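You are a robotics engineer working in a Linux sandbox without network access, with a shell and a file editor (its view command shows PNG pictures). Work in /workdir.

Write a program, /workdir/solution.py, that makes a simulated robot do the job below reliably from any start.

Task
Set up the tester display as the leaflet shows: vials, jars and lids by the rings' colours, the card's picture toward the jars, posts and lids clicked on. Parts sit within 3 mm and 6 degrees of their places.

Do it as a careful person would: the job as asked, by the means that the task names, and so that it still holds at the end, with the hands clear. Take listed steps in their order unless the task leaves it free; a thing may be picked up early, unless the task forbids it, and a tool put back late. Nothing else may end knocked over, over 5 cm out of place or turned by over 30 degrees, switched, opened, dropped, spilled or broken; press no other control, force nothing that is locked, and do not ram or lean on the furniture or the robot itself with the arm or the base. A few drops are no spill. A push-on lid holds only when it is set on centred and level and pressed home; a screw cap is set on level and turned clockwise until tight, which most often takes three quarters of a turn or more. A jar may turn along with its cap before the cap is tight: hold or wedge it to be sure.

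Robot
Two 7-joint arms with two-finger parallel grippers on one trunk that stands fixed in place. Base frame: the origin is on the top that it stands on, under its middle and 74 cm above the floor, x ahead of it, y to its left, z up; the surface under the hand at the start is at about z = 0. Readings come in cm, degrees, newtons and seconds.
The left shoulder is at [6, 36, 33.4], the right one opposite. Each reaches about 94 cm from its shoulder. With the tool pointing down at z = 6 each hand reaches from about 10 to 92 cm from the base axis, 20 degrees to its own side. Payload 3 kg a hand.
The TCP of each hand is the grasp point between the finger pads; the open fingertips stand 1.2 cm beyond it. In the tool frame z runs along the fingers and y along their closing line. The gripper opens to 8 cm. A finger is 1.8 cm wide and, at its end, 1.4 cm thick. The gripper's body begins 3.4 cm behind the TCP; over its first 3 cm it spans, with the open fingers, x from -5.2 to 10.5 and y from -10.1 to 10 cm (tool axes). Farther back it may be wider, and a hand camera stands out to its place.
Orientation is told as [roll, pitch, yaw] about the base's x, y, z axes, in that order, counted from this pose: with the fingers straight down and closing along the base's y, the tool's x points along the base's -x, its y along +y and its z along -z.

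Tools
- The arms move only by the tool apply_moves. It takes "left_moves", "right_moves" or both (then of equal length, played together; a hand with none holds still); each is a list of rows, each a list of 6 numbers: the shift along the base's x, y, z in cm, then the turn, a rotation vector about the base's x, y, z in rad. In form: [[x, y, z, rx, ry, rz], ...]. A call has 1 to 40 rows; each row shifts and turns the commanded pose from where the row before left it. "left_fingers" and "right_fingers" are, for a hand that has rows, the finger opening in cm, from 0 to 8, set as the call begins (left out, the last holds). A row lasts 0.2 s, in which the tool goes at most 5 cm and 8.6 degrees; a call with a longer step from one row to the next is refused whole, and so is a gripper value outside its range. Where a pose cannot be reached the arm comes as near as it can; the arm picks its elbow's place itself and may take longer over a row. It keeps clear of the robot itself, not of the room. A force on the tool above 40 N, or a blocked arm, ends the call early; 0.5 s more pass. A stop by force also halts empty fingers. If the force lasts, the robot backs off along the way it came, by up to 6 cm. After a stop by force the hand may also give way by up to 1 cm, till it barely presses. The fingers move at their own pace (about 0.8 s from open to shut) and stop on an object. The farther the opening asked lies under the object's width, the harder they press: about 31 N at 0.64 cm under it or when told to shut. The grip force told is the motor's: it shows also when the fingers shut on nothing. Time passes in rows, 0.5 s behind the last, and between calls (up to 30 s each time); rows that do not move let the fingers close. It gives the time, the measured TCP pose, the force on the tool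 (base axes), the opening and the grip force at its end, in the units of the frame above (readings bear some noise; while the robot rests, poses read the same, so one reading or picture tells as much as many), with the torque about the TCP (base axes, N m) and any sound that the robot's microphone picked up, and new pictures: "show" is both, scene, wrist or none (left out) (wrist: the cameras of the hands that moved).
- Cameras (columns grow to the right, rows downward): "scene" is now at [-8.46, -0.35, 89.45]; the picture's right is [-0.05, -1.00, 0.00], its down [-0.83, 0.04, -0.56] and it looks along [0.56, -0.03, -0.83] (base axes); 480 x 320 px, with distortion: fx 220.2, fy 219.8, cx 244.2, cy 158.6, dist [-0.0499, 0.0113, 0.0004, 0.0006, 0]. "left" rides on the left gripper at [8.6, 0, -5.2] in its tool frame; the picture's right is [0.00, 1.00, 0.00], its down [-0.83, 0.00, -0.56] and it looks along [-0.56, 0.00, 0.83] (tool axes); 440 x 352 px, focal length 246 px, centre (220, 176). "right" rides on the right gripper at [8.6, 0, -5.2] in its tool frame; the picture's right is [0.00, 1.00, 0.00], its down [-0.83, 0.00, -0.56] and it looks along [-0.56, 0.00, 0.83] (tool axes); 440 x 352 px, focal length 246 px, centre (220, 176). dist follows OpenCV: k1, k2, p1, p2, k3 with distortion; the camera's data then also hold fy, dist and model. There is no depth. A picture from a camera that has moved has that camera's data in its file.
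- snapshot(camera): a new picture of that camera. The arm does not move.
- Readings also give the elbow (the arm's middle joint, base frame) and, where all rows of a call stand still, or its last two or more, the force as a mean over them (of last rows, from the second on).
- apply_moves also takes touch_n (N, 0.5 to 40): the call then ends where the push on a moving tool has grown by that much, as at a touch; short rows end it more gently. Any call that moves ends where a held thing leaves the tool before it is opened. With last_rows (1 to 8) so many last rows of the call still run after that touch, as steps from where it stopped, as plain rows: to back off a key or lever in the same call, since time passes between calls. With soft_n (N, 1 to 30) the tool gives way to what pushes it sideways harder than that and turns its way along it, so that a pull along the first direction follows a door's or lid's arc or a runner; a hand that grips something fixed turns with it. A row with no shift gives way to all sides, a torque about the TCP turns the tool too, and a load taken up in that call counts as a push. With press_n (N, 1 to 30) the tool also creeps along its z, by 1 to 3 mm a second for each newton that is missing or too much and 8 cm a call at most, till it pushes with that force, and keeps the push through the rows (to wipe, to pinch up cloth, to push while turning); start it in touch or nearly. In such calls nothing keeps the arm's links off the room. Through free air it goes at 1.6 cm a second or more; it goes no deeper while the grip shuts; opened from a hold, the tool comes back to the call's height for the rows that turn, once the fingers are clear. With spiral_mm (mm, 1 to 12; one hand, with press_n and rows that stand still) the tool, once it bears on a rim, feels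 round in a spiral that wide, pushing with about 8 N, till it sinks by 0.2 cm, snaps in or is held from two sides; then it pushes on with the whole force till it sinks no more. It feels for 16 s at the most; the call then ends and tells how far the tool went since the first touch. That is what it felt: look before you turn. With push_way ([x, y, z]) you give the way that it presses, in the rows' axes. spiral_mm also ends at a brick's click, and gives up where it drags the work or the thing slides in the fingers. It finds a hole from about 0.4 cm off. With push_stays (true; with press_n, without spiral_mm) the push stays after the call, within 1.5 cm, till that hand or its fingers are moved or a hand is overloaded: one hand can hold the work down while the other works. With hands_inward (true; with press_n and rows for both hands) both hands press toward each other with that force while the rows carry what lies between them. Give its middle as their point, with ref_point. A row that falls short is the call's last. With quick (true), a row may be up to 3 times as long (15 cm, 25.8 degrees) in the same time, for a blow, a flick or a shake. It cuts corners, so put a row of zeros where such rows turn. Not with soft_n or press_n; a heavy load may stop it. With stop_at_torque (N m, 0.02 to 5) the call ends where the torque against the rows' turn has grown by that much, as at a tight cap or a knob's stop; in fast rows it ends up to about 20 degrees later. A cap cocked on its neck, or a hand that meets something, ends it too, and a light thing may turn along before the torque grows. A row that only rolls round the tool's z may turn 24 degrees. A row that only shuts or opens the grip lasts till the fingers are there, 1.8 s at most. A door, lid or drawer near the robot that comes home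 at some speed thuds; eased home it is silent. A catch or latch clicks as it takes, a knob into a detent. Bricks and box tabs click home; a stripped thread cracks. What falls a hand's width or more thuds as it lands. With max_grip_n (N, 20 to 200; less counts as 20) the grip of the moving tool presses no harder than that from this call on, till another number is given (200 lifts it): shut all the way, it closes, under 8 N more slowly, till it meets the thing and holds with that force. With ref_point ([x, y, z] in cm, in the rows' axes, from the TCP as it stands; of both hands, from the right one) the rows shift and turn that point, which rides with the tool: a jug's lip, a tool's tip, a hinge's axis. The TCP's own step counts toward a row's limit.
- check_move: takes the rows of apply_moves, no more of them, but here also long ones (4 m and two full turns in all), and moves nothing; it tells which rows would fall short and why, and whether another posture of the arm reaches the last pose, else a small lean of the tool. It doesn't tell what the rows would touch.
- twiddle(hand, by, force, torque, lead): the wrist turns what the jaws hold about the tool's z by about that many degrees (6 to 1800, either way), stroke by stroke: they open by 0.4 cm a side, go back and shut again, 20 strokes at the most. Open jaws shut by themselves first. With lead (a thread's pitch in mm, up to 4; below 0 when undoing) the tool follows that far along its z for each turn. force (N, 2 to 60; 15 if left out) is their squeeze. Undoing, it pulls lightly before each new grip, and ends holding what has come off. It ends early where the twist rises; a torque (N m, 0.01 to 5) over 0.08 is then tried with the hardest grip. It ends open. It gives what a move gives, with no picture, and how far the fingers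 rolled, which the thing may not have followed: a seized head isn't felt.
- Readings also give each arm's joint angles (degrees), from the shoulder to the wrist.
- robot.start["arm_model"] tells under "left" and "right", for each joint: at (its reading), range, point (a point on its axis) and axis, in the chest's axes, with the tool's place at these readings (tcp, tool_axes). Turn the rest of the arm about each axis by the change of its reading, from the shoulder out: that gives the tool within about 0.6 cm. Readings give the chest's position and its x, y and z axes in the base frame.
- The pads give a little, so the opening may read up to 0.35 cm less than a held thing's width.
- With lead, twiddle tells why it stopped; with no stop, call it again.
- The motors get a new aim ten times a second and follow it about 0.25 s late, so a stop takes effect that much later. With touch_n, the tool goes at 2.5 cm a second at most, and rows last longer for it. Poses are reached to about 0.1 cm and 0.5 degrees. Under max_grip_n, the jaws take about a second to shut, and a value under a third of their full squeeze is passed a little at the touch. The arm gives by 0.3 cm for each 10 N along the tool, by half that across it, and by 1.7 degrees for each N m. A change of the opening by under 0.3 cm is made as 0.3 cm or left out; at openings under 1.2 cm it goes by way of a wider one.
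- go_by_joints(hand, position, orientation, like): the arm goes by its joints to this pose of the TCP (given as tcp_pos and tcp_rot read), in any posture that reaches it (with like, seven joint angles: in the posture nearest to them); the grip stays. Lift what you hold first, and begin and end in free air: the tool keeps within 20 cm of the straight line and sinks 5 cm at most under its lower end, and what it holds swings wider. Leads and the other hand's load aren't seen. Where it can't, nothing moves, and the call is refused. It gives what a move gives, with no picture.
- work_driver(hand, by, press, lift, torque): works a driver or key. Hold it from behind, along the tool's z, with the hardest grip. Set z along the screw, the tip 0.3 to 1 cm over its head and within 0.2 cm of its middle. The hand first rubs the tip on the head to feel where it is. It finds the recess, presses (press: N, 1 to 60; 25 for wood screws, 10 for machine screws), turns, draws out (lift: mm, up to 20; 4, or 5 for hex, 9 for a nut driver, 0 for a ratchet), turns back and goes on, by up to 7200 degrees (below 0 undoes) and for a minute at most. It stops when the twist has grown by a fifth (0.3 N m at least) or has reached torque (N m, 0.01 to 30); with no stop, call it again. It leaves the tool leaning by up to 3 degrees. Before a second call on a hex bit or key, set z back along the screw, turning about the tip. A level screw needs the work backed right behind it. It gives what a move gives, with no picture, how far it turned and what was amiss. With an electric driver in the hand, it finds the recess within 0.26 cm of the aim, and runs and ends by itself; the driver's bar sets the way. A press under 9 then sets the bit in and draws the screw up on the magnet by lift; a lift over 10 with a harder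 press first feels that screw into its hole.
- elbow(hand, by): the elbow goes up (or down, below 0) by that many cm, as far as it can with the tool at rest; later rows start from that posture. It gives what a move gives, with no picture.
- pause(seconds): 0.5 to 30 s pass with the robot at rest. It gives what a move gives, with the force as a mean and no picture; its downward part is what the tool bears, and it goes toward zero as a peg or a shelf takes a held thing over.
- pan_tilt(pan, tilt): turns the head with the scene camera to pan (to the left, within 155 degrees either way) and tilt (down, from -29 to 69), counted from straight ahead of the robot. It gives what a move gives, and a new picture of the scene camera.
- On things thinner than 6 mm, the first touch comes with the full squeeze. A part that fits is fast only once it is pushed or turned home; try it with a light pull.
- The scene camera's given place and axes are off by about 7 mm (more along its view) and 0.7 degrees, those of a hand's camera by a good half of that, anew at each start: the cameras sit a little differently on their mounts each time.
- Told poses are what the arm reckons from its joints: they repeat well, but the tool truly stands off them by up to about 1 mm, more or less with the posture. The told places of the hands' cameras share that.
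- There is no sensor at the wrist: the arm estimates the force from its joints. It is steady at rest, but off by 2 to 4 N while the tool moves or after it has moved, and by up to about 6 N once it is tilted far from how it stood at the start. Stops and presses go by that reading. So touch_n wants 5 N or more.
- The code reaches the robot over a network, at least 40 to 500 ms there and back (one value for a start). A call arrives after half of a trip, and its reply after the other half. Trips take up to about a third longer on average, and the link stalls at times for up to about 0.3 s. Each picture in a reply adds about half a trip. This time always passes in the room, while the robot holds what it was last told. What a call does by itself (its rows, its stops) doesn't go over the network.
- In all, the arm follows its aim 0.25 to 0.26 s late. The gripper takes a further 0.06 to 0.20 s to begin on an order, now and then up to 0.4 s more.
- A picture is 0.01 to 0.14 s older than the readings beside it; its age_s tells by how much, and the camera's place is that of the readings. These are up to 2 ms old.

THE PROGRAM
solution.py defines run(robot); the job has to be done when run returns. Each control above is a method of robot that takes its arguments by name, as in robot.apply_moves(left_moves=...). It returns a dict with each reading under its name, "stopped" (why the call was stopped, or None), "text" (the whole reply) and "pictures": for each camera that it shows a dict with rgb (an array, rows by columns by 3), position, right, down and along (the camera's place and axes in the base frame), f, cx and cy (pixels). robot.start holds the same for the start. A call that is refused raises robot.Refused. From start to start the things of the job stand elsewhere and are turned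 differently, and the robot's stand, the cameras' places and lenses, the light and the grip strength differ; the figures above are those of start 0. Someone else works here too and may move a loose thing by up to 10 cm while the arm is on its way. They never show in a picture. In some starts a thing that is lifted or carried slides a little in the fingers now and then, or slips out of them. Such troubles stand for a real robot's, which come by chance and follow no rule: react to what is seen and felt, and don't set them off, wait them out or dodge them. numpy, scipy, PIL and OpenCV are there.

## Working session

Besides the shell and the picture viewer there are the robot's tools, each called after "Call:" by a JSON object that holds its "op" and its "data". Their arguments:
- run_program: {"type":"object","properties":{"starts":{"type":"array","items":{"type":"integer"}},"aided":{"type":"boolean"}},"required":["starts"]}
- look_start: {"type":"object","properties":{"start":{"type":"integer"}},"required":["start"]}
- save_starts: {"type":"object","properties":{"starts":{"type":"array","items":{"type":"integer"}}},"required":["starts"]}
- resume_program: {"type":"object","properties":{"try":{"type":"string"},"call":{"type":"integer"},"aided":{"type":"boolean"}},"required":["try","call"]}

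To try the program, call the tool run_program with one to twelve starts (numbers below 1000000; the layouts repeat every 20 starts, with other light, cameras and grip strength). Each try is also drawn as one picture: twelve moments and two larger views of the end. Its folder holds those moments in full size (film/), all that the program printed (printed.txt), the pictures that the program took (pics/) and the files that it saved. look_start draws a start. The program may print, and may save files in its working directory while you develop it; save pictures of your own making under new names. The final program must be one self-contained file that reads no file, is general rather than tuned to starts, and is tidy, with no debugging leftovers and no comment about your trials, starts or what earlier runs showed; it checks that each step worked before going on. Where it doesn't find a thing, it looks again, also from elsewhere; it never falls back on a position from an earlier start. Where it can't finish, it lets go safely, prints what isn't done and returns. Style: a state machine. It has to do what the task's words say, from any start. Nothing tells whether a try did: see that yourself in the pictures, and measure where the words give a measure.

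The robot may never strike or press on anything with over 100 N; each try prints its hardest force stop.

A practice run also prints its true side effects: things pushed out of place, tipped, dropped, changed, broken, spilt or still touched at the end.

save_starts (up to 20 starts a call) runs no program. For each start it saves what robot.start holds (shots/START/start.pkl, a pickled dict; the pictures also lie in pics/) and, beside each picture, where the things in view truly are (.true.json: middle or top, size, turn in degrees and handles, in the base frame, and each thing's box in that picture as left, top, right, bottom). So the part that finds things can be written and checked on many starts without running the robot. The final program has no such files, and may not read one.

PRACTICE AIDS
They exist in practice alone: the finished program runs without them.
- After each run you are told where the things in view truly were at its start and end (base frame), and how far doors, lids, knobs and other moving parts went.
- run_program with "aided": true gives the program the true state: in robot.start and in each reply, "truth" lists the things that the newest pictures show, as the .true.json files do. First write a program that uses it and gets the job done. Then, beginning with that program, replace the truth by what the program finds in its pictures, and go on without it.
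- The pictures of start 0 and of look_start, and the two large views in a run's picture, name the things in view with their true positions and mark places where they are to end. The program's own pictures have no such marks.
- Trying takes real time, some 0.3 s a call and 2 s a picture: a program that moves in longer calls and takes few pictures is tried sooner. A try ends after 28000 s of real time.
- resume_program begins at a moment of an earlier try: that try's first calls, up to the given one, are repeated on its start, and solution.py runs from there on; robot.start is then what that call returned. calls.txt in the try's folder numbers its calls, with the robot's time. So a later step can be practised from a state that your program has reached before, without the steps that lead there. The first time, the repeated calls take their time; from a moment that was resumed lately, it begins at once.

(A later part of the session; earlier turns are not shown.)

```bash
cd /workdir && cat dev/p5_world.py
```

```text
# ------------------------------------------------------------------------------------ world

WORK_RADIUS = 55.0                  # the parts lie within this distance of the plinth
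REACH = 100.0                       # and within this distance of the robot
LOOSE = covariance_of((0.8, 0.8, 0.4, 3, 3, 8))
IN_HOLDER = covariance_of((0.8, 0.8, 0.06, 0.3, 0.3, 6))
STANDING = covariance_of((0.5, 0.5, 0.08, 0.2, 0.2, 2))
SEATED = covariance_of((0.15, 0.15, 0.04, 0.3, 0.3, 1))
CERTAIN, SURE, LIKELY = 0.8, 0.6, 0.45      # scores that end a search, that make a find, and that bear out a guess


@dataclass(eq=False)
class Thing:
    kind: str
    shape: Shape
    colour: str = None
    base: "Thing" = None            # what it is to be set on
    seat: np.ndarray = None         # its place there, in the base's frame
    pose: np.ndarray = None
    doubt: np.ndarray = None        # the pose's covariance, in the thing's own axes
    score: float = 0.0              # of the match that found it; 0 while it is missing
    placed: bool = False
    clicked: bool = False
    dropped: bool = False
    tries: int = 0
    shunned: tuple = ()             # tool poses at which a step with it went wrong

    def __str__(self):
        return f"{self.colour} {self.kind}" if self.colour else self.kind

    @property
    def middle(self):
        return apply(self.pose, self.shape.middle)

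    @property
    def looseness(self):
        """How far from a guess, and from its way of resting, the thing may be found."""
        return {"plinth": STANDING, "card": IN_HOLDER}.get(self.kind, LOOSE)

    def seat_pose(self):
        """Its place on its base, turned as nearly as may be to how it is now."""
        return self.shape.nearest_alike(self.base.pose @ self.seat, self.pose)

    def is_seated(self, pose):
        """Whether the thing sits in its place when it is at that pose. A click has proved the last millimetres."""
        twist = twist_between(self.shape.nearest_alike(self.base.pose @ self.seat, pose), pose)
        errors = np.linalg.norm(twist[:2]) / 0.3, abs(twist[2]) / 0.3, np.degrees(np.linalg.norm(twist[3:])) / 5
        return max(errors) < (4 if self.clicked else 1)

    def off_centre(self, pose):
        """How far along its slots the card is from the middle when it is at that pose; 0 if that is near enough."""
        along = apply(inverse(self.seat_pose()), pose[:3, 3])[0]
        return along if self.kind == "card" and abs(along) > min(0.3, 0.15 + 0.04 * self.tries) else 0.0

    def believe(self, pose, covariance):
        frame = np.kron(np.eye(2), pose[:3, :3])
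        self.pose, self.doubt = pose, frame.T @ covariance @ frame

    def observe(self, match):
        """Blends a match into the estimate, or starts afresh from it where the two disagree."""
        pose, covariance = match.pose, match.covariance
        if self.score:
            frame = np.kron(np.eye(2), self.pose[:3, :3])
            known = frame @ self.doubt @ frame.T
            twist, weight = twist_between(self.pose, pose), np.linalg.inv(known + covariance)
            if twist @ weight @ twist < 25:
                pose, covariance = nudged(self.pose, known @ weight @ twist), known - known @ weight @ known
        self.believe(pose, covariance)
        self.score = max(self.score, match.score)

    def resting_pose(self):
        """The estimate without a tilt that is too small to be real; a round thing that lies has -x up."""
        pose, axis = self.pose, self.pose[:3, 2]
        if np.linalg.norm(axis[:2]) * self.shape.radius < 0.15:
            pose = pose_of(axes=turn("z", yaw_of(pose)) @ turn("x", 180 * (axis[2] < 0)))
        elif tilt_of(pose) >= 45 and not self.shape.symmetry:
            pose = pose_of(axes=turn("z", np.degrees(np.arctan2(axis[1], axis[0]))) @ turn("y", tilt_of(pose)))
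        return pose_of(self.middle - pose[:3, :3] @ self.shape.middle, pose[:3, :3])


def rests_of(thing):
    """The ways in which a thing may rest on the table or a board, the usual one first."""
    tilts = [0]
    if thing.kind == "vial" or (thing.kind in ("post", "jar", "lid") and thing.tries):
        tilts += [90]
    if thing.kind in ("jar", "lid") and (thing.dropped or thing.tries > 1):
        tilts += [180]
    if thing.dropped:
        tilts += [25, 155, 65, 115] if 180 in tilts else [25, 65]
    axes = [turn(axis, tilt) for tilt in tilts for axis in ("yx" if tilt and thing.shape.symmetry else "y")]
    return [pose_of((0, 0, BOARD_TOP / 2 - (thing.shape.skin @ each[2]).min()), each) for each in axes]


def shows_picture(view, pose):
    """Whether the card's picture is on its side of -y; None if the view is too flat to tell."""
    eye = apply(inverse(pose), view.eye)
    x, z = np.meshgrid(np.linspace(-8.5, 8.5, 18), np.linspace(3.2, 7.6, 6))
    points = np.column_stack([x.ravel(), np.full(x.size, 0.2 * np.sign(eye[1])), z.ravel()])
    pixels = view.project(apply(pose, points))
    clear = view.inside(pixels) & (view.meets(apply(pose, points), view.blockers)[0] > 0)
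    if abs(unit(eye - points.mean(axis=0))[1]) < 0.25 or clear.mean() < 0.5:
        return None
    return bool((view.channels_at(pixels[clear])[:, CHANNELS.index("teal")].mean() > 0.2) == (eye[1] < 0))


def slot_at_foot(view, pose, before):
    """Whether a lying post is the other way round: by the dark lines at its slot, or else by its pose before."""
    x, y = np.sign(apply(inverse(pose), view.eye)[:2])
    across, along = np.meshgrid(np.linspace(-0.7, 0.7, 15), np.linspace(-1, 1, 13))
    slit = np.stack([0 * along + 1.3 * x, across, 6.9 + 0.4 * along], axis=-1)
    seam = np.stack([0.9 * along, 0 * along + 0.9 * y, SLOT_FLOOR + across], axis=-1)

    def darkness(points, width):
        light = view.channels_at(view.project(apply(pose, points)))[..., CHANNELS.index("light")].mean(axis=0)
        return max(0.0, (np.minimum(light[:-2 * width], light[2 * width:]) - light[width:-width]).max())

    top, foot = (darkness(slit * [1, 1, sense] + [0, 0, end], 4) + 10 * darkness(seam * [1, 1, sense] + [0, 0, end], 2)
                 for sense, end in ((1, 0), (-1, 8)))
    if abs(top - foot) > 0.12:
        return foot > top
    return before is not None and pose[:3, 2] @ before[:3, 2] < 0


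class World:
    """What is known to be on the table."""

    def __init__(self, fixtures):
        self.plinth = Thing("plinth", plinth_shape(COLOURS))
        self.parts, self.fixtures = [], list(fixtures)
        self.footing = [(0.0, 0.0)]         # points that are known to be on the table

    def list_parts(self, ring_colours):
        """The parts and their places, in the leaflet's order."""
        plinth = self.plinth
        riser = Thing("riser", riser_shape(), None, plinth, upright(0, RISER_ROW, PLINTH_TOP))
        columns = list(zip(ring_colours, COLUMNS))
        jars = [Thing("jar", jar_shape(colour), colour, plinth, upright(x, RING_ROW, PLINTH_TOP)) for colour, x in columns]
        self.parts = [
            *(Thing("post", post_shape(), None, plinth, upright(x, POST_ROW, PLINTH_TOP)) for x in both_ways(POST_SPAN)),
            riser,
            Thing("card", card_shape(), None, plinth, upright(0, POST_ROW, PLINTH_TOP + SLOT_FLOOR)),
            *(Thing("vial", vial_shape(colour), colour, riser, upright(x, 0, RISER_TOP)) for colour, x in columns),
            *jars,
            *(Thing("lid", lid_shape(jar.colour), jar.colour, jar, upright(0, 0, JAR_SHOULDER)) for jar in jars)]

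    def bodies(self, *but):
        """Everything to keep off, a missing part included where it was last seen."""
        things = [thing for thing in (self.plinth, *self.parts) if thing.pose is not None and thing not in but]
        return [(thing.shape, thing.pose) for thing in things] + self.fixtures

    def carry_along(self, base, pose):
        """Gives a thing a new pose, and moves what is set on it likewise."""
        for part in self.parts:
            if part.placed and part.base is base:
                self.carry_along(part, pose @ inverse(base.pose) @ part.pose)
        base.pose = pose

    def match(self, view, thing, doubt=None, quick=False):
        pose = upright(*thing.pose[:2, 3], 0, yaw_of(thing.pose)) if thing is self.plinth else thing.pose
        doubt = thing.looseness if doubt is None else doubt
        match = (fit if quick else best_fit)(view, thing.shape, pose, doubt, self.bodies(thing))
        if thing.colour and not has_colour(view, thing.shape, match.pose, self.bodies(thing), thing.colour):
            match.quality = 0.0
        return match

    def find(self, view, thing, middle, radius):
        """The best match for a thing in a region, unless a surer find stands there already."""
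        best, others = Match(np.eye(4)), self.bodies(thing)
        for poses in self.guesses(view, thing, middle, radius):
            for pose in poses:
                match = fit(view, thing.shape, pose, thing.looseness, others, reaches=(7, 4, 3, 2, 1.5))
                leans, lowest = 15 < tilt_of(match.pose) % 90 < 75, apply(match.pose, thing.shape.skin)[:, 2].min()
                if (thing.kind == "post" and lowest > 4.5) or np.linalg.norm(match.pose[:2, 3]) > REACH:
                    continue                    # nothing would bear it there
                if thing.dropped and (leans or lowest > 2.0):
                    match.painted *= 0.85       # it is less likely to lean, or to lie on top of something
                if (match.score > max(best.score, SURE) and self.has_room(thing, match)
                        and (not thing.colour or has_colour(view, thing.shape, match.pose, others, thing.colour))
                        and (thing.kind != "lid" or stands_out(view, thing.shape, match.pose, others, thing.colour))):
                    best = match
            if best.score > CERTAIN:
                break
        if thing.kind == "post" and tilt_of(best.pose) > 45 and slot_at_foot(view, best.pose, thing.pose):
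            best.pose = best.pose @ pose_of(2 * thing.shape.middle, turn("y", 180))
        return best

    def guesses(self, view, thing, middle, radius):
        """Poses to try, for one way of resting after another. Only a dropped part can lie on the display."""
        known = [] if thing.pose is None else [thing.pose, thing.seat_pose()] if thing.dropped else [thing.pose]
        if thing.kind in RIMS:
            places = search_rims(view, RIMS[thing.kind], BOARD_TOP + 2 * thing.shape.half[2], middle, radius)
            flips = range(0, thing.shape.symmetry, 180)
            yield known + [upright(x, y, BOARD_TOP, yaw + flip) for x, y, yaw in places for flip in flips]
        elif thing is self.plinth:
            poses = search(view, thing.shape.core, np.eye(4), middle, radius)
            yield [pose @ upright(0, 0, 0, flip) for pose in poses for flip in (0, 180)]
        else:
            for rest in rests_of(thing):
                if thing.kind == "post" and tilt_of(rest) > 80:
                    poses = search_lying(view, thing.shape, rest, middle, radius)
                else:
                    poses = search(view, thing.shape, rest, middle, radius, thing.colour)
                if thing.kind == "post" and thing.dropped and tilt_of(rest) < 1:
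                    poses += search(view, POST_ON_WHITE, upright(0, 0, PLINTH_TOP), self.plinth.middle, 12.0, gain=3.0)
                yield known + [self.on_top(view, thing, pose) if thing.dropped else pose for pose in poses]
                known = []

    def on_top(self, view, thing, pose):
        """A pose moved toward the eye until it rests on the display and not within it."""
        toward = view.eye - apply(pose, thing.shape.middle)
        while pose[2, 3] < view.eye[2] / 2 and self.sinks_in(thing, pose, 0.1):
            pose = shifted(pose, 0.25 * toward / toward[2])
        return pose

    def sinks_in(self, thing, pose, depth):
        display = [other for other in (self.plinth, *self.parts) if other is self.plinth or other.placed]
        return any(gap_between(thing.shape, pose, other.shape.core if thing.dropped else other.shape, other.pose, 0.0) < -depth
                   for other in display if other is not thing)

    def rivals(self, thing, pose):
        """The loose parts that are thought to stand where a thing is seen."""
        return [other for other in self.parts if other is not thing and other.score and not other.placed
                and (gap_between(thing.shape, pose, other.shape, other.pose, 0.0) < -0.35
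                     or np.linalg.norm(apply(pose, thing.shape.middle) - other.middle) < 1.5)]

    def is_twin(self, thing, pose):
        """Whether what is seen at a pose is another part of the same kind that is already set."""
        return any(np.linalg.norm(apply(pose, thing.shape.middle) - other.middle) < 1.5
                   for other in self.parts if other.placed and other.kind == thing.kind and other is not thing)

    def has_room(self, thing, match):
        sunk = thing is not self.plinth and self.sinks_in(thing, match.pose, 0.7 if thing.dropped else 0.35)
        return (not sunk and not self.is_twin(thing, match.pose)
                and all(rival.score < match.score - 0.1 for rival in self.rivals(thing, match.pose)))

    def adopt(self, thing, match):
        """Takes a find as the thing's new pose; whatever was thought to stand there is missing."""
        for rival in self.rivals(thing, match.pose):
            rival.score = 0.0
        if thing.pose is not None:
            match.pose = thing.shape.nearest_alike(match.pose, thing.pose)
        thing.score = 0.0
        thing.observe(match)

    def discover(self, view, thing, middle, radius, to_beat=0.0):
        match = self.find(view, thing, middle, radius)
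        if match.score > to_beat:
            self.adopt(thing, match)
        return match.score > to_beat

    def follow(self, view, thing, careful=False):
        """Brings a loose thing's pose up to date. False if the view should show it and does not."""
        edge_on = thing.kind == "card" and shows_picture(view, thing.pose) is None
        match = self.match(view, thing, SEATED if edge_on else None, quick=not careful)
        if match.in_view < 0.4 or (edge_on and match.quality > LIKELY):
            return True
        if match.quality < (CERTAIN if careful else LIKELY):
            found = self.find(view, thing, thing.middle, 12.0)
            if found.score > match.score + 0.1:
                self.adopt(thing, found)
                return True
        if match.quality > LIKELY:
            thing.observe(match)
        return match.quality > LIKELY

    def update(self, view, but=None):
        """Follows the loose parts near the camera."""
        for part in self.parts:
            if (part.score and not part.placed and part is not but and np.linalg.norm(part.middle - view.eye) < 48
                    and view.inside(view.project(part.middle))):
                self.follow(view, part)

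    def scan(self, view, middle, radius):
        """Searches a region for the missing parts, the large ones first, and for better matches of the others."""
        for _ in range(2):
            wanted = sorted((part for part in self.parts if part.score < 0.88 and not part.placed),
                            key=lambda part: part.colour is not None)
            if not [part for part in wanted if self.discover(view, part, middle, radius, part.score + 0.05)]:
                break

    def places_to_search(self, scene):
        """Spots that together cover the work area, first those that show the most wood and colour."""
        points = grid(self.plinth.middle, WORK_RADIUS, 1.5, 1.5)
        points = points[scene.inside(scene.project(points))]
        seen = scene.channels_at(scene.project(points))
        weights = 0.03 + seen[:, CHANNELS.index("wood")] + 10 * seen[:, CHANNELS.index("coloured")]
        spots = grid(self.plinth.middle, WORK_RADIUS - 15, 4.0, 1.5)
        cover = ramp(np.linalg.norm(spots[:, None] - points, axis=2), 26, 8)
        for _ in range(10):
            best = (cover @ weights).argmax()
            weights = weights * (1 - cover[best]) ** 2
            yield spots[best]


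def bare_spots(view, footing, middle, radius, size):
    """Points on the table or a board around which the view shows nothing but even ground."""
    spots, table = [], cv2.convexHull(np.array(footing, np.float32))
    for spot in grid(middle, radius, 2.5, BOARD_TOP / 2):
        points = grid(spot, size, 0.7, spot[2])
        if (cv2.pointPolygonTest(table, spot[:2].tolist(), False) > 0 and view.inside(view.project(points)).all()
                and (view.meets(points, view.blockers)[0] > 0).all()):
            seen = view.channels_at(view.project(points), blur=1)
            wood, light = seen[:, CHANNELS.index("wood")], seen[:, CHANNELS.index("light")]
            if np.ptp(wood) < 0.6 and np.ptp(light) < 0.7 and seen[:, CHANNELS.index("coloured")].max() < 0.5:
                spots.append(spot * [1, 1, 2 * (wood.mean() > 0.5)])
    return spots


def clutter_in(scene, middle):
    """The yellow cloth that lies beside the work, as columns to keep off."""
    points = grid(middle, WORK_RADIUS + 10, 1.0, 4.0)
    points = points[scene.inside(scene.project(points))]
    column, row = np.rint(scene.project(points)).astype(int).T
    cells, counts = np.unique(np.round(points[scene.yellow[row, column] > 0.5, :2] / 5), axis=0, return_counts=True)
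    return [(Shape([Tube("cloth", 3.0, (0, 7.0))]), upright(*(5 * cell), 0)) for cell in cells[counts > 10]]


def best_match(view, shape, middle, radius):
    """The best match for a large thing that stands on the table."""
    doubt = covariance_of((2, 2, 0.5, 0.7, 0.7, 6))
    matches = [fit(view, shape, pose, doubt, reaches=(9, 6, 4, 3, 2, 1.5))
               for pose in search(view, shape, np.eye(4), middle, radius)]
    return max(matches, key=lambda match: match.score, default=Match(np.eye(4)))


def read_rings(sightings):
    """The turn (0 or 180) that puts the plinth's rings on its side of -y, and their colours along x."""
    angle = np.linspace(0, 2 * np.pi, 24, endpoint=False)
    circle = np.column_stack([2.13 * np.cos(angle), 2.13 * np.sin(angle), np.full(len(angle), 2.0)])
    rings = np.array([circle + [x, RING_ROW, 0] for x in COLUMNS])
    readings = []
    for flip in (0, 180):
        shown = 0
        for view, pose in sightings:
            points = apply(pose @ upright(0, 0, 0, flip), rings)
            shown = shown + view.channels_at(view.project(points))[..., :len(COLOURS)].mean(axis=1) / len(sightings)
        order = linear_sum_assignment(-shown)
        readings.append((shown[order].mean(), flip, [COLOURS[index] for index in order[1]]))
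    strength, flip, colours = max(readings)
    if strength < 0.15:
        raise Trouble("the rings' colours cannot be made out")
    return flip, colours


def calibrate(views, shape, guesses):
    """How a hand's camera really sits on its mount, and the pose of the thing that all views show."""
    doubt = covariance_of((1, 1, 1, 1.5, 1.5, 3))
    seen = [(view, max((fit(view, shape, pose, doubt, reaches=(9, 5, 3, 2, 1.5, 1.5)) for pose in guesses),
                       key=lambda match: match.quality)) for view in views]
    seen = [(view, match, np.linalg.cholesky(np.linalg.inv(match.covariance)).T)
            for view, match in seen if match.quality > CERTAIN]
    if len(seen) < 3:
        raise Trouble("too few views show the plinth well")
    start = upright(*seen[0][1].pose[:2, 3], 0, yaw_of(seen[0][1].pose))
    spreads = np.array([0.6, 0.6, 0.6, *np.radians([0.7] * 3), 9, 9, 0.04, *np.radians([0.1, 0.1, 30])])

    def misses(values):
        mount, pose = nudged(np.eye(4), values[:6]), nudged(start, values[6:])
        return np.array([twist_between(match.pose, view.pose @ inverse(view.told @ mount) @ pose) for view, match, _ in seen])

    def residuals(values):
        return np.concatenate([*(weight @ miss for (_, _, weight), miss in zip(seen, misses(values))), values / spreads])

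    values = least_squares(residuals, np.zeros(12), x_scale=spreads, loss="soft_l1", f_scale=2.0).x
    if np.linalg.norm(misses(values)[:, :3], axis=1).max() > 0.3:
        raise Trouble("the views of the plinth disagree")
    return nudged(np.eye(4), values[:6]), nudged(start, values[6:])
```

```bash
cd /workdir && cat dev/p4_arm.py; cat dev/sim_plan.py; cat dev/xlib.py
```

```text
# ------------------------------------------------------------------------------------- arms

FLYING_HEIGHT = 34.0                # above everything on the table
PARTS_HEIGHT = 19.0                 # above the parts and the display
STILL = np.zeros((1, 6))


class Trouble(Exception):
    """A step did not work out."""


def heading_of(tool):
    return float(np.degrees(np.arctan2(-tool[0, 1], tool[1, 1])))


def apart(tool, other):
    """How far two tool poses lie apart, a turn counting as it does 10 cm off its axis."""
    twist = twist_between(tool, other)
    return np.linalg.norm(twist[:3]) + 10 * np.linalg.norm(twist[3:])


def backed_off(tool, distance):
    return shifted(tool, -distance * tool[:3, 2])


class Arm:
    """One arm: its kinematics, its latest readings and its plain moves."""

    def __init__(self, robot, name):
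        self.robot, self.name = robot, name
        model = robot.start["arm_model"][name]
        chest = pose_of(robot.start["chest position"], np.array(robot.start["chest axes"]).T)
        self.zero, self.limits = np.array(model["at"]), np.array(model["range"])
        self.axes, self.points = unit(model["axis"]) @ chest[:3, :3].T, apply(chest, model["point"])
        self.tool = chest @ pose_of(model["tcp"], Rotation.from_matrix(np.array(model["tool_axes"]).T).as_matrix())
        self.shoulder = self.points[1]
        self.gains, self.mount = np.ones(3), np.eye(4)
        self.other = None
        self.held = self.hold = None        # the thing in the fingers, and its pose in the tool's frame
        self.parked = self.heard_click = False
        self.read(robot.start)
        self.aim = self.pose                # the commanded pose, which the tool follows within a dead band

    def read(self, reply):
        def reading(key):
            return np.array(reply[f"{self.name}_{key}"], float)

        self.pose = pose_of(reading("tcp_pos"), turn("xyz", reading("tcp_rot")) @ TOOL_DOWN)
        self.joints, self.gap = reading("joint angles"), float(reading("finger_gap"))
        self.heard_click |= any(sound in str(reply.get("heard")) for sound in ("snap", "click"))
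        if self.held:
            self.held.pose = self.pose @ self.hold
        return reply

    def forward(self, joints):
        """The tool's pose at these joint angles, and each joint's axis and a point on it."""
        moved, axes, points = np.eye(4), [], []
        for axis, point, angle in zip(self.axes, self.points, np.radians(joints - self.zero)):
            axes.append(moved[:3, :3] @ axis)
            points.append(apply(moved, point))
            spin = cv2.Rodrigues(axis * angle)[0]
            moved = moved @ pose_of(point - spin @ point, spin)
        return moved @ self.tool, np.array(axes), np.array(points)

    def bearing_of(self, tool):
        wrist = apply(tool, (0, 0, -20)) - self.shoulder
        return float(np.degrees(np.arctan2(wrist[1], wrist[0])))

    def solve(self, goal):
        """The joint angles that reach a tool pose with the elbow up, or None."""
        joints = np.array([self.bearing_of(goal) * self.axes[0, 2], 15, 0, 115, 0, 55, 0])
        joints[6] = (heading_of(goal) - heading_of(self.forward(joints)[0])) * np.sign(self.axes[6, 2])
        moving = [0, 1, 3, 4, 5, 6]
        for _ in range(20):
            tool, axes, points = self.forward(joints)
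            error = twist_between(tool, goal) * [1, 1, 1, 30, 30, 30]
            if np.abs(error).max() < 0.1:
                joints[6] = wrap(joints[6] - self.limits[6].mean()) + self.limits[6].mean()
                return joints if self.leeway(joints) > 0 else None
            jacobian = np.hstack([np.cross(axes, tool[:3, 3] - points), 30 * axes])[moving].T
            step = np.linalg.solve(jacobian.T @ jacobian + np.eye(6), jacobian.T @ error)
            joints[moving] += np.degrees(step) / max(1.0, np.abs(step).max() / 0.5)
        return None

    def leeway(self, joints):
        """By how many degrees a posture stays off the joints' limits, the stretched arm and the overturned wrist."""
        return min((joints - self.limits[:, 0]).min() - 3, (self.limits[:, 1] - joints).min() - 3,
                   joints[3] - 35, 122 - abs(joints[4]))

    def swing(self, start, goal):
        """The change of heading from the tool's present pose to a goal that keeps the wrist in range."""
        change, joints = wrap(heading_of(goal) - heading_of(start)), self.solve(goal)
        if joints is None:
            return change
        likely = self.bearing_of(goal) - self.bearing_of(start) + (joints[6] - self.joints[6]) * np.sign(self.axes[6, 2])
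        return likely + wrap(change - likely)

    def line(self, start, goal, step=4.0, angle=8.0):
        """Tool poses from `start` to `goal`, at most `step` cm and `angle` degrees apart."""
        swing = self.swing(start, goal)
        rest = twist_between(start, pose_of(goal[:3, 3], turn("z", -swing) @ goal[:3, :3]))
        count = int(max(np.linalg.norm(rest[:3]) / step, (abs(swing) + np.degrees(np.linalg.norm(rest[3:]))) / angle)) + 1
        return [nudged(nudged(start, share * rest), [0, 0, 0, 0, 0, share * np.radians(swing)])
                for share in np.linspace(0, 1, count + 1)]

    def play(self, rows, fingers=None, **options):
        if fingers is not None:
            options[f"{self.name}_fingers"] = float(np.clip(fingers, 0, 8))
        self.parked = False
        for first in range(0, len(rows), 40):
            batch = np.array(rows[first:first + 40])
            reply = self.read(self.robot.apply_moves(**{f"{self.name}_moves": batch.tolist()}, **options))
            for row in batch:
                self.aim = nudged(self.aim, row)
            if reply["stopped"] or "press_n" in options or self.miss(self.aim) > 0.5:
                self.aim = self.pose
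                break
        return reply

    def steer(self, goal, step=4.0, **options):
        poses = self.line(self.aim, goal, step)
        return self.play([twist_between(*pair) for pair in zip(poses, poses[1:])], **options)

    def miss(self, goal):
        return apart(self.pose, goal)

    def glide(self, goal, step=4.0, **options):
        """Goes straight to a pose through free air."""
        for _ in range(2):
            reply = self.steer(goal, step, **options)
            if reply["stopped"]:
                raise Trouble(f"the {self.name} hand was stopped: {reply['stopped']}")
            if self.miss(goal) < 0.5:
                return
        raise Trouble(f"the {self.name} hand does not reach its goal")

    def rise(self, height, step=4.0):
        """Goes up to a height, straight for as long as it is among the parts."""
        if self.pose[2, 3] < height - 0.5:
            goal = self.within_reach(self.aim, height)
            if self.pose[2, 3] < PARTS_HEIGHT < height and self.miss(raised(goal, self.pose[2, 3])) > 1.0:
                self.glide(self.within_reach(self.aim, PARTS_HEIGHT), step)
            self.glide(goal, step)

    def within_reach(self, tool, height):
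        """The tool pose at another height, drawn off the other shoulder and into the arm's range if need be."""
        away = (tool[:3, 3] - self.shoulder * [1, -1, 1]) * [1, 1, 0]
        tool = shifted(raised(tool, height), (height > PARTS_HEIGHT) * max(0.0, 28 - np.linalg.norm(away)) * unit(away))
        outward = (tool[:3, 3] - self.shoulder) * [1, 1, 0]
        poses = [shifted(tool, share * (55 * unit(outward) - outward)) for share in np.linspace(0, 0.6, 7)]
        return next((pose for pose in poses if self.solve(pose) is not None), tool)

    def go_by_joints(self, goal, joints):
        orientation = Rotation.from_matrix(goal[:3, :3] @ TOOL_DOWN).as_euler("xyz", degrees=True)
        self.read(self.robot.go_by_joints(hand=self.name, position=goal[:3, 3].tolist(),
                                          orientation=orientation.tolist(), like=joints.tolist()))
        self.aim, self.parked = goal if self.miss(goal) < 0.5 else self.pose, False

    def fly(self, goal):
        """Takes the empty hand over everything to above a goal, and the elbow up; a refused swing goes in two."""
        self.rise(FLYING_HEIGHT)
        for spin in np.radians([0, 15, -15]):       # the wrist's range ends a little differently up there
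            above = self.within_reach(nudged(goal, [0, 0, 0, 0, 0, spin]), max(FLYING_HEIGHT, goal[2, 3]))
            joints = self.solve(above)
            if joints is not None:
                break
        else:
            raise Trouble(f"the {self.name} hand has no posture for its goal")
        try:
            self.go_by_joints(above, joints)
        except self.robot.Refused:
            halfway = (self.joints + joints) / 2
            self.go_by_joints(self.within_reach(self.forward(halfway)[0], FLYING_HEIGHT + 4), halfway)
            self.glide(above)

    def park(self):
        """Swings the arm out to its own side."""
        if not self.parked:
            bearing = 35 * np.sign(self.shoulder[1])
            place = self.shoulder * [1, 1, 0] + turn("z", bearing) @ [44, 0, 42]
            self.fly(pose_of(place, tool_axes(bearing)))
            self.parked = True

    def open_to(self, opening):
        for _ in range(3):      # a stop by force halts the fingers
            if not self.play(STILL, fingers=opening)["stopped"]:
                break

    def shut_on(self, width):
        """Shuts the fingers; tells whether they press on something of that width."""
        reply = self.play(STILL, fingers=0)
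        return not reply["stopped"] and reply[f"{self.name}_finger_force"] > 8 and abs(self.gap - width) < min(0.45, width / 2)

    def touch_down(self, goal, newtons=7.0, step=0.25):
        """Goes toward a pose until it touches something; tells whether it did."""
        return bool(self.steer(goal, step, touch_n=newtons)["stopped"])

    def lower(self, goal):
        """Goes down to a pose through air that should be free, ready to stop at a touch."""
        self.glide(goal, step=0.5, touch_n=15)

    def press(self, newtons, seconds, **options):
        """Keeps up a downward push of that strength."""
        self.play(STILL.repeat(round(5 * seconds), axis=0), press_n=newtons, push_way=[0, 0, -1], **options)

    def picture(self):
        return self.robot.snapshot(camera=self.name)["pictures"][self.name]

    def view(self, picture=None):
        view = View(picture or self.picture(), self.gains, self.mount)
        view.blockers = [(fingers_shape(self.gap), self.pose)]
        return view
from lib import *
import sol
class FakeRobot:
    def __init__(s,st): s.start=st
def world_of(s,flipv=0):
    st=pickle.load(open(f'/workdir/shots/{s}/start.pkl','rb'))
    rb=FakeRobot(st); arms=[Arm(rb,n) for n in ('left','right')]
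    T={}
    for f in glob.glob(f'/workdir/shots/{s}/pics/*.true.json'):
        for t in json.load(open(f))['things']: T[(t['name'],tuple(t['centre']))]=t
    T=list(T.values())
    pic=st['pictures']['scene']; rgb=np.asarray(pic['rgb'])
    scene=View(pic, white_balance(rgb[len(rgb) // 3:, rgb.shape[1] // 4:-rgb.shape[1] // 4]))
    P=[t for t in T if 'plinth' in t['name']][0]
    stand=best_match(scene,leaflet_shape(),(25,0),45)
    fx=[(SHOULDER, upright(*a.shoulder[:2], 0)) for a in arms]+[(NECK,np.eye(4))]+clutter_in(scene,P['centre'][:2])
    if stand.score>.5: fx.append((leaflet_shape(),stand.pose))
    W=World(fx); W.plinth.pose=upright(*P['centre'][:2],0,P['yaw']); W.plinth.score=1; W.list_parts(COLOURS)
    for p in W.parts:
        c=[t for t in T if {'post':'card post','riser':'riser','card':'header'}.get(p.kind) and {'post':'card post','riser':'riser','card':'header'}[p.kind] in t['name'] or p.colour and t['name'].startswith(p.colour) and t['name'].endswith(p.kind)]
        if not c: p.tries=99; continue
        t=c[0]; T.remove(t)
        R=turn('z',t['yaw'])
        if t['tilt']>45:
            a=t['yaw']+90
            if abs(wrap(a))>100 or (abs(wrap(a))>80 and (wrap(a)>0)!=bool(flipv)): a+=180
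            R=turn('z',a)@turn('y',90)
        p.believe(pose_of(np.array(t['centre'])-R@p.shape.middle,R),LOOSE); p.score=1
    return W,arms,scene,stand
if __name__=='__main__':
  for s in map(int,sys.argv[1:]):
    W,arms,scene,stand=world_of(s); out=[]; t0=time.time()
    for kind in ('post','riser','card','vial','jar','lid'):
        due=[p for p in W.parts if p.kind==kind and p.score]
        while due:
            pl=[(plan_transfer(W,arms,p,p.resting_pose(),p.seat_pose()),p) for p in due]
            ok=[(q.cost-100*(tilt_of(p.pose)>45),i) for i,(q,p) in enumerate(pl) if q]
            i=min(ok)[1] if ok else 0; q,p=pl[i]; due.remove(p)
            out.append(f"{kind[0]}{q.arm.name[0].upper()}{q.cost:.1f}"+(f"/{q.grip.lean}" if abs(q.grip.lean)>20 else '') if q else f"[{p} NONE {p.middle.round()} t{tilt_of(p.pose):.0f}]")
            p.placed=True; p.pose=p.base.pose@p.seat
    print(s,f'st{stand.score:.2f}',' '.join(out),f'{time.time()-t0:.0f}s',flush=True)
import numpy as np, cv2, os, pickle, time
from scipy.spatial.transform import Rotation as Rot
R0 = np.diag([-1.0, 1.0, -1.0])
def rpy2R(r): return Rot.from_euler('xyz', r, degrees=True).as_matrix() @ R0
def R2rpy(R): return Rot.from_matrix(R @ R0.T).as_euler('xyz', degrees=True)
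def Rz(a): return Rot.from_euler('z', a, degrees=True).as_matrix()
def Ry(a): return Rot.from_euler('y', a, degrees=True).as_matrix()
def Rx(a): return Rot.from_euler('x', a, degrees=True).as_matrix()
def TR(yaw, pitch=0, roll=0): return Rz(yaw) @ Ry(pitch) @ Rx(roll) @ R0
class X:
    def __init__(s, robot):
        s.r = robot; s.last = robot.start; s.n = 0
    def pose(s, h):
        return np.array(s.last[h+'_tcp_pos'], float), rpy2R(s.last[h+'_tcp_rot'])
    def go(s, h, p, R=None, step=4.0, ang=8.0, pad=0, **kw):
        p0, Ra = s.pose(h)
        if R is None: R = Ra
        d = np.array(p, float) - p0
        rv = Rot.from_matrix(R @ Ra.T).as_rotvec()
        n = int(max(1, np.ceil(np.linalg.norm(d)/step), np.ceil(np.degrees(np.linalg.norm(rv))/ang)))
        rows = [list(d/n)+list(rv/n)]*n + [[0]*6]*pad
        f = kw.pop('fingers', None)
        if f is not None: kw[h+'_fingers'] = f
        while rows:
            s.last = s.r.apply_moves(**{h+'_moves': rows[:40]}, **kw)
            rows = rows[40:]
            if s.last['stopped']: break
        s.rep(h)
        return s.last
    def rep(s, h, tag=''):
        l = s.last
        print(tag, 't', l['t'], h, l[h+'_tcp_pos'], l[h+'_tcp_rot'], 'F', l[h+'_wrist_force'], 'T', l[h+'_wrist_torque'], 'gap', l[h+'_finger_gap'], l[h+'_finger_force'], 'J', l[h+'_joint angles'], 'STOP', l['stopped'], {k:v for k,v in l.items() if 'sound' in k or 'heard' in k})
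    def fingers(s, h, g, n=1, **kw):
        s.last = s.r.apply_moves(**{h+'_moves': [[0]*6]*n, h+'_fingers': g}, **kw); s.rep(h, 'fing')
        return s.last
    def snap(s, cam):
        r = s.r.snapshot(camera=cam)
        return r
CAM = np.array([8.6, 0, -5.2]); ALONG = np.array([-0.5608, 0, 0.828])
def TL(yaw, lean=0): return TR(yaw, -lean)
LOG = []
def shot(x, h, tag):
    r = x.snap(h)
    LOG.append(dict(tag=tag, cam=h, pic=r['pictures'][h], left=x.pose('left'), right=x.pose('right'), gap=x.last.get(h+'_finger_gap')))
    pickle.dump(LOG, open('log.pkl', 'wb'))
def aim(x, h, target, dist, R, tag='', **kw):
    p = np.array(target, float) - R @ ALONG * dist - R @ CAM
    x.go(h, p, R, pad=2, **kw)
    shot(x, h, tag)
```

```bash
cd /workdir && python3 - <<'EOF'
from PIL import Image
names=['140_right','146_right','150_right','157_left','163_right','169_right']
ims=[Image.open(f'runs/055_start143/pics/{n}.png').convert('RGB') for n in names]
w,h=ims[0].size
m=Image.new('RGB',(3*w,2*h))
for i,im in enumerate(ims): m.paste(im,((i%3)*w,(i//3)*h))
m.save('tmp/m143.png')
EOF
cat dev/tail.py
```

```text
# ---- development instrumentation (not part of the final program)
import pickle as _pickle, time as _time, os as _os, traceback as _tb, sys as _sys
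np.set_printoptions(precision=2, suppress=True, linewidth=220)
_LOG = open('log.txt', 'w'); _T0 = _time.time(); _REC = []; _PIC = [0]; _CALL = [0]; _SIMT = [0.0]
def _log(*a):
    print(f'[{_CALL[0]:3d} {_SIMT[0]:5.0f}s r{_time.time()-_T0:4.0f}]', *a, file=_LOG, flush=True)
def _ps(p):
    return f'({p[0,3]:.2f},{p[1,3]:.2f},{p[2,3]:.2f}) y{yaw_of(p):.1f} t{tilt_of(p):.1f}'
class _Proxy:
    def __init__(s, r): s._r = r; s.start = r.start; s.Refused = r.Refused
    def __getattr__(s, name):
        f = getattr(s._r, name)
        def call(**k):
            rep = f(**k); _CALL[0] += 1
            if rep.get('t') is not None: _SIMT[0] = rep['t']
            h = k.get('hand') or ('left' if 'left_moves' in k else 'right' if 'right_moves' in k else None)
            if h:
                o = {a: b for a, b in k.items() if 'moves' not in a and a not in ('hand', 'position', 'orientation', 'like')}
                n = len(k.get(h + '_moves', []))
                _log('   ', name[:5], h[0], n, o or '', rep[h+'_tcp_pos'], rep[h+'_tcp_rot'], 'F', rep[h+'_wrist_force'], 'g', rep[h+'_finger_gap'], rep[h+'_finger_force'], 'J', [round(a) for a in rep[h+'_joint angles']], 'ez', rep[h+'_elbow'][2],
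                     'STOP ' + str(rep['stopped']) if rep['stopped'] else '', 'HEARD ' + str(rep['heard']) if rep.get('heard') else '')
                if 'out of reach' in rep['text'] or 'spiral_mm' in k: _log('      TEXT', rep['text'][-400:].replace('\n', ' | '))
            for c, p in (rep.get('pictures') or {}).items():
                _PIC[0] += 1; p['n'] = _PIC[0]; _log('    pic', _PIC[0], c)
            return rep
        return call
_view_init = View.__init__
def _vi(self, picture, gains, mount=None):
    _view_init(self, picture, gains, mount); self.n = picture.get('n'); self.gains = gains; self.mount = mount
View.__init__ = _vi
def _wrap(cls, name, after):
    f = getattr(cls, name)
    def g(self, *a, **k):
        r = f(self, *a, **k); after(self, r, *a, **k); return r
    g.__name__ = name; setattr(cls, name, g)
_JOB = [None]
def _rec(kind, view, thing, m):
    j = _JOB[0]
    _REC.append(dict(kind=kind, n=view.n, cam=j.arm.name if j.arm else None, gains=view.gains, mount=view.mount, thing=str(thing), pose=m.pose, q=m.quality, v=m.in_view, tool=j.arm.pose if j.arm else None, gap=j.arm.gap if j.arm else None, state=j.state_name,
                     target=thing is j.part, others=[(str(t), t.pose) for t in (j.world.plinth, *j.world.parts) if t.score and t is not thing]))
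def _am(self, m, view, thing, *a, **k):
    _rec('match', view, thing, m)
    if thing is _JOB[0].part or thing.placed or thing is self.plinth or (m.in_view >= .4 and m.quality < .55):
        _log('  match', view.n, thing, f'q{m.quality:.2f} v{m.in_view:.2f}', _ps(m.pose), 'd', twist_between(thing.pose, m.pose)[:3])
_wrap(World, 'match', _am)
def _af(self, m, view, thing, *a, **k):
    _rec('find', view, thing, m); _log('  find', view.n, thing, f'q{m.quality:.2f} v{m.in_view:.2f}', _ps(m.pose) if m.score else '')
_wrap(World, 'find', _af)
def _ao(self, r, m):
    j = _JOB[0]
    if j.arm and j.arm.held is self:
        f = np.kron(np.eye(2), j.arm.pose[:3, :3].T); sc = np.array([1, 1, 1, 57.3, 57.3, 57.3]); p0 = j.arm.pose @ j.arm.hold
        _log('  held', self, f'q{m.quality:.2f} v{m.in_view:.2f}', 'meas', f @ twist_between(p0, m.pose) * sc, 'sd', np.sqrt(np.diag(f @ m.covariance @ f.T)) * sc, 'used', f @ twist_between(p0, self.pose) * sc)
        class V: n = _PIC[0]; gains = j.arm.gains; mount = j.arm.mount
        _rec('held', V, self, m)
_wrap(Thing, 'observe', _ao)
_play = Arm.play
def _pl(self, rows, fingers=None, **o):
    aim = self.aim
    for row in rows: aim = nudged(aim, np.array(row))
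    rep = _play(self, rows, fingers, **o)
    if not rep['stopped'] and 'press_n' not in o: _ERR.append((_CALL[0], self.name, _JOB[0].state_name, twist_between(aim, self.pose)))
    return rep
Arm.play = _pl; _ERR = []
_calibrate = calibrate
def calibrate(views, shape, guesses):
    mount, pose = _calibrate(views, shape, guesses)
    ms = [fit(v, shape, v.pose @ inverse(v.told @ mount) @ pose, covariance_of((1, 1, 1, 1.5, 1.5, 3))) for v in views]
    _log('  calib', mount[:3, 3], np.degrees(Rotation.from_matrix(mount[:3, :3]).as_rotvec()), _ps(pose), [round(float(m.quality), 2) for m in ms], views[0].gains)
    for v, m in zip(views, ms): _log('     res', twist_between(m.pose, v.pose @ inverse(v.told @ mount) @ pose) * [1, 1, 1, 57.3, 57.3, 57.3])
    return mount, pose
_plan_transfer = plan_transfer
def plan_transfer(world, arms, thing, *a, **k):
    t = _time.time(); p = _plan_transfer(world, arms, thing, *a, **k)
    _log('  plan', thing, _ps(thing.pose), p and (p.arm.name, tuple(vars(p.grip).values()), round(heading_of(p.pick)), round(heading_of(p.place)), round(p.cost, 2)), f'{_time.time()-t:.1f}s')
    return p
_plan_detour = plan_detour
def plan_detour(world, arms, thing, spots):
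    t = _time.time(); p = _plan_detour(world, arms, thing, spots)
    _log('  detour', thing, len(spots), 'spots', p is not None and _ps(p), f'{_time.time()-t:.1f}s'); return p
_STATES = [n for n in 'survey_table calibrate_cameras find_parts choose_part size_up approach grasp carry align insert press release verify recover put_back inspect_display finish set_aside find_stopover draw_back hand_over centre_card'.split() if hasattr(Job, n)]
class _Stop(BaseException): pass
def _state(name):
    f = getattr(Job, name)
    def g(self):
        self.state_name = name
        extra = f'h{self.part.pose[2,3]-self.part.seat_pose()[2,3]:.2f} off {(self.part.pose[:2,3]-self.part.seat_pose()[:2,3])}' if name in ('press', 'release', 'verify') or (name == 'recover' and self.arm and self.arm.held) else ''
        _log('==', name, self.part, extra)
        if name in ('choose_part', 'recover', 'carry', 'find_parts'):
            r = self.robot; self.robot = None
            for a in self.arms: a.robot = None
            _save(self, name)
            self.robot = r
            for a in self.arms: a.robot = r
        if _STOP(self, name): raise _Stop()
        try: return f(self)
        except Trouble as e:
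            _log('!! TROUBLE', name, self.part, e); raise
    g.__name__ = name; setattr(Job, name, g)
class _P(_pickle.Pickler):
    def persistent_id(self, o):
        if isinstance(o, type) and o.__name__ in globals() and globals()[o.__name__] is o: return o.__name__
        if isinstance(o, dict) and o and isinstance(next(iter(o.values())), Outline): return 'dict'
class _U(_pickle.Unpickler):
    def persistent_load(self, k): return {} if k == 'dict' else globals()[k]
def _save(job, name):
    if name != 'carry':
        with open(f'state_{_CALL[0]:04d}.pkl', 'wb') as f: _P(f).dump((job, name, _CALL[0], _PIC[0]))
for _n in _STATES: _state(_n)
_DROPS = {}; _RNG = np.random.default_rng()
_cross = Job.cross_over
def _ct(self, goal):
    first = self.state_name == 'carry' and self.stopover is None and not getattr(self.part, 'forced', False)
    if first: self.part.forced = True
    if first and self.part.kind in _DROPS and _RNG.random() < _DROPS[self.part.kind][2]:
        arm = self.arm
        height = max(arm.aim[2, 3], plan_route(arm, goal, self.world.bodies(arm.held)))
        path = arm.line(arm.aim, raised(arm.aim, height), 3.0) + arm.line(raised(arm.aim, height), raised(goal, height), 3.0)[1:]
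        rows = [twist_between(*p) for p in zip(path, path[1:])]
        k = min(len(rows) - int(_RNG.integers(1, 3)), int(_RNG.integers(*_DROPS[self.part.kind][:2])))
        if k: arm.play(rows[:k])
        arm.play(rows[k:k + 3], fingers=arm.gap + 1.0); arm.play(STILL, fingers=0)
        _log('FORCED DROP', self.part, k, len(rows))
        raise Trouble('practice drop')
    if first and _HIGH and self.part.kind == 'vial': goal = raised(goal, 22)
    if first and _FLIP and self.part.kind == 'jar':
        arm, part = self.arm, self.part
        arm.hold = arm.hold @ pose_of((0, 0, 3.08), turn('x', 180)); part.pose = arm.pose @ arm.hold
        self.stopover = self.origin[1]; self.locate_held = lambda v: None
        saved = TAKINGS['jar']; TAKINGS['jar'] = Grip(2.68, 3.74)
        try: nxt = self.hand_over()
        finally: TAKINGS['jar'] = saved; del self.locate_held
        _log('FLIP', nxt.__name__)
        if nxt.__name__ != 'carry':
            arm.hold = arm.hold @ pose_of((0, 0, 3.08), turn('x', 180)); part.pose = arm.pose @ arm.hold; self.stopover = None
            return _cross(self, goal)
        self.carry(); part.dropped, part.score = True, 0.0
        raise Trouble('practice flip')
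    return _cross(self, goal)
_HIGH = _FLIP = False
Job.cross_over = _ct
_STOP = lambda job, name: False
_RESUME = None
def run(robot):
    r = _Proxy(robot)
    try:
        if _RESUME:
            path = _RESUME if isinstance(_RESUME, str) else _RESUME[min(_RESUME, key=lambda t: abs(t - robot.start['t']))]
            job, name, _CALL[0], _ = _U(open(path, 'rb')).load(); job.robot = r
            for a in job.arms: a.robot = r
            job.arms[1].other, job.arms[0].other = job.arms
            for t in job.world.parts:
                mk = globals()[t.kind + '_shape']; t.shape = mk(t.colour) if t.colour else mk()
            job.world.plinth.shape = plinth_shape([p.colour for p in job.world.parts if p.kind == 'jar'])
            job.world.fixtures[:3] = [(s, p) for s, (_, p) in zip((SHOULDER, SHOULDER, NECK), job.world.fixtures)]
            job.survey_table = getattr(job, name)
        else:
            job = Job(r)
        _JOB[0] = job; job.run()
    except _Stop: print('stopped early')
    except Exception: _tb.print_exc(file=_LOG); _tb.print_exc(file=_sys.stdout)
    finally:
        j = _JOB[0]
        if j and j.world:
            for t in (j.world.plinth, *j.world.parts): _log('END', t, t.placed, round(t.score, 2), t.pose is not None and (t.middle, _ps(t.pose)))
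        _pickle.dump(_REC, open('rec.pkl', 'wb')); _pickle.dump(_ERR, open('err.pkl', 'wb')); _LOG.flush()
        print(f'calls {_CALL[0]} pics {_PIC[0]} sim {_SIMT[0]:.0f}s real {_time.time()-_T0:.0f}s')
```

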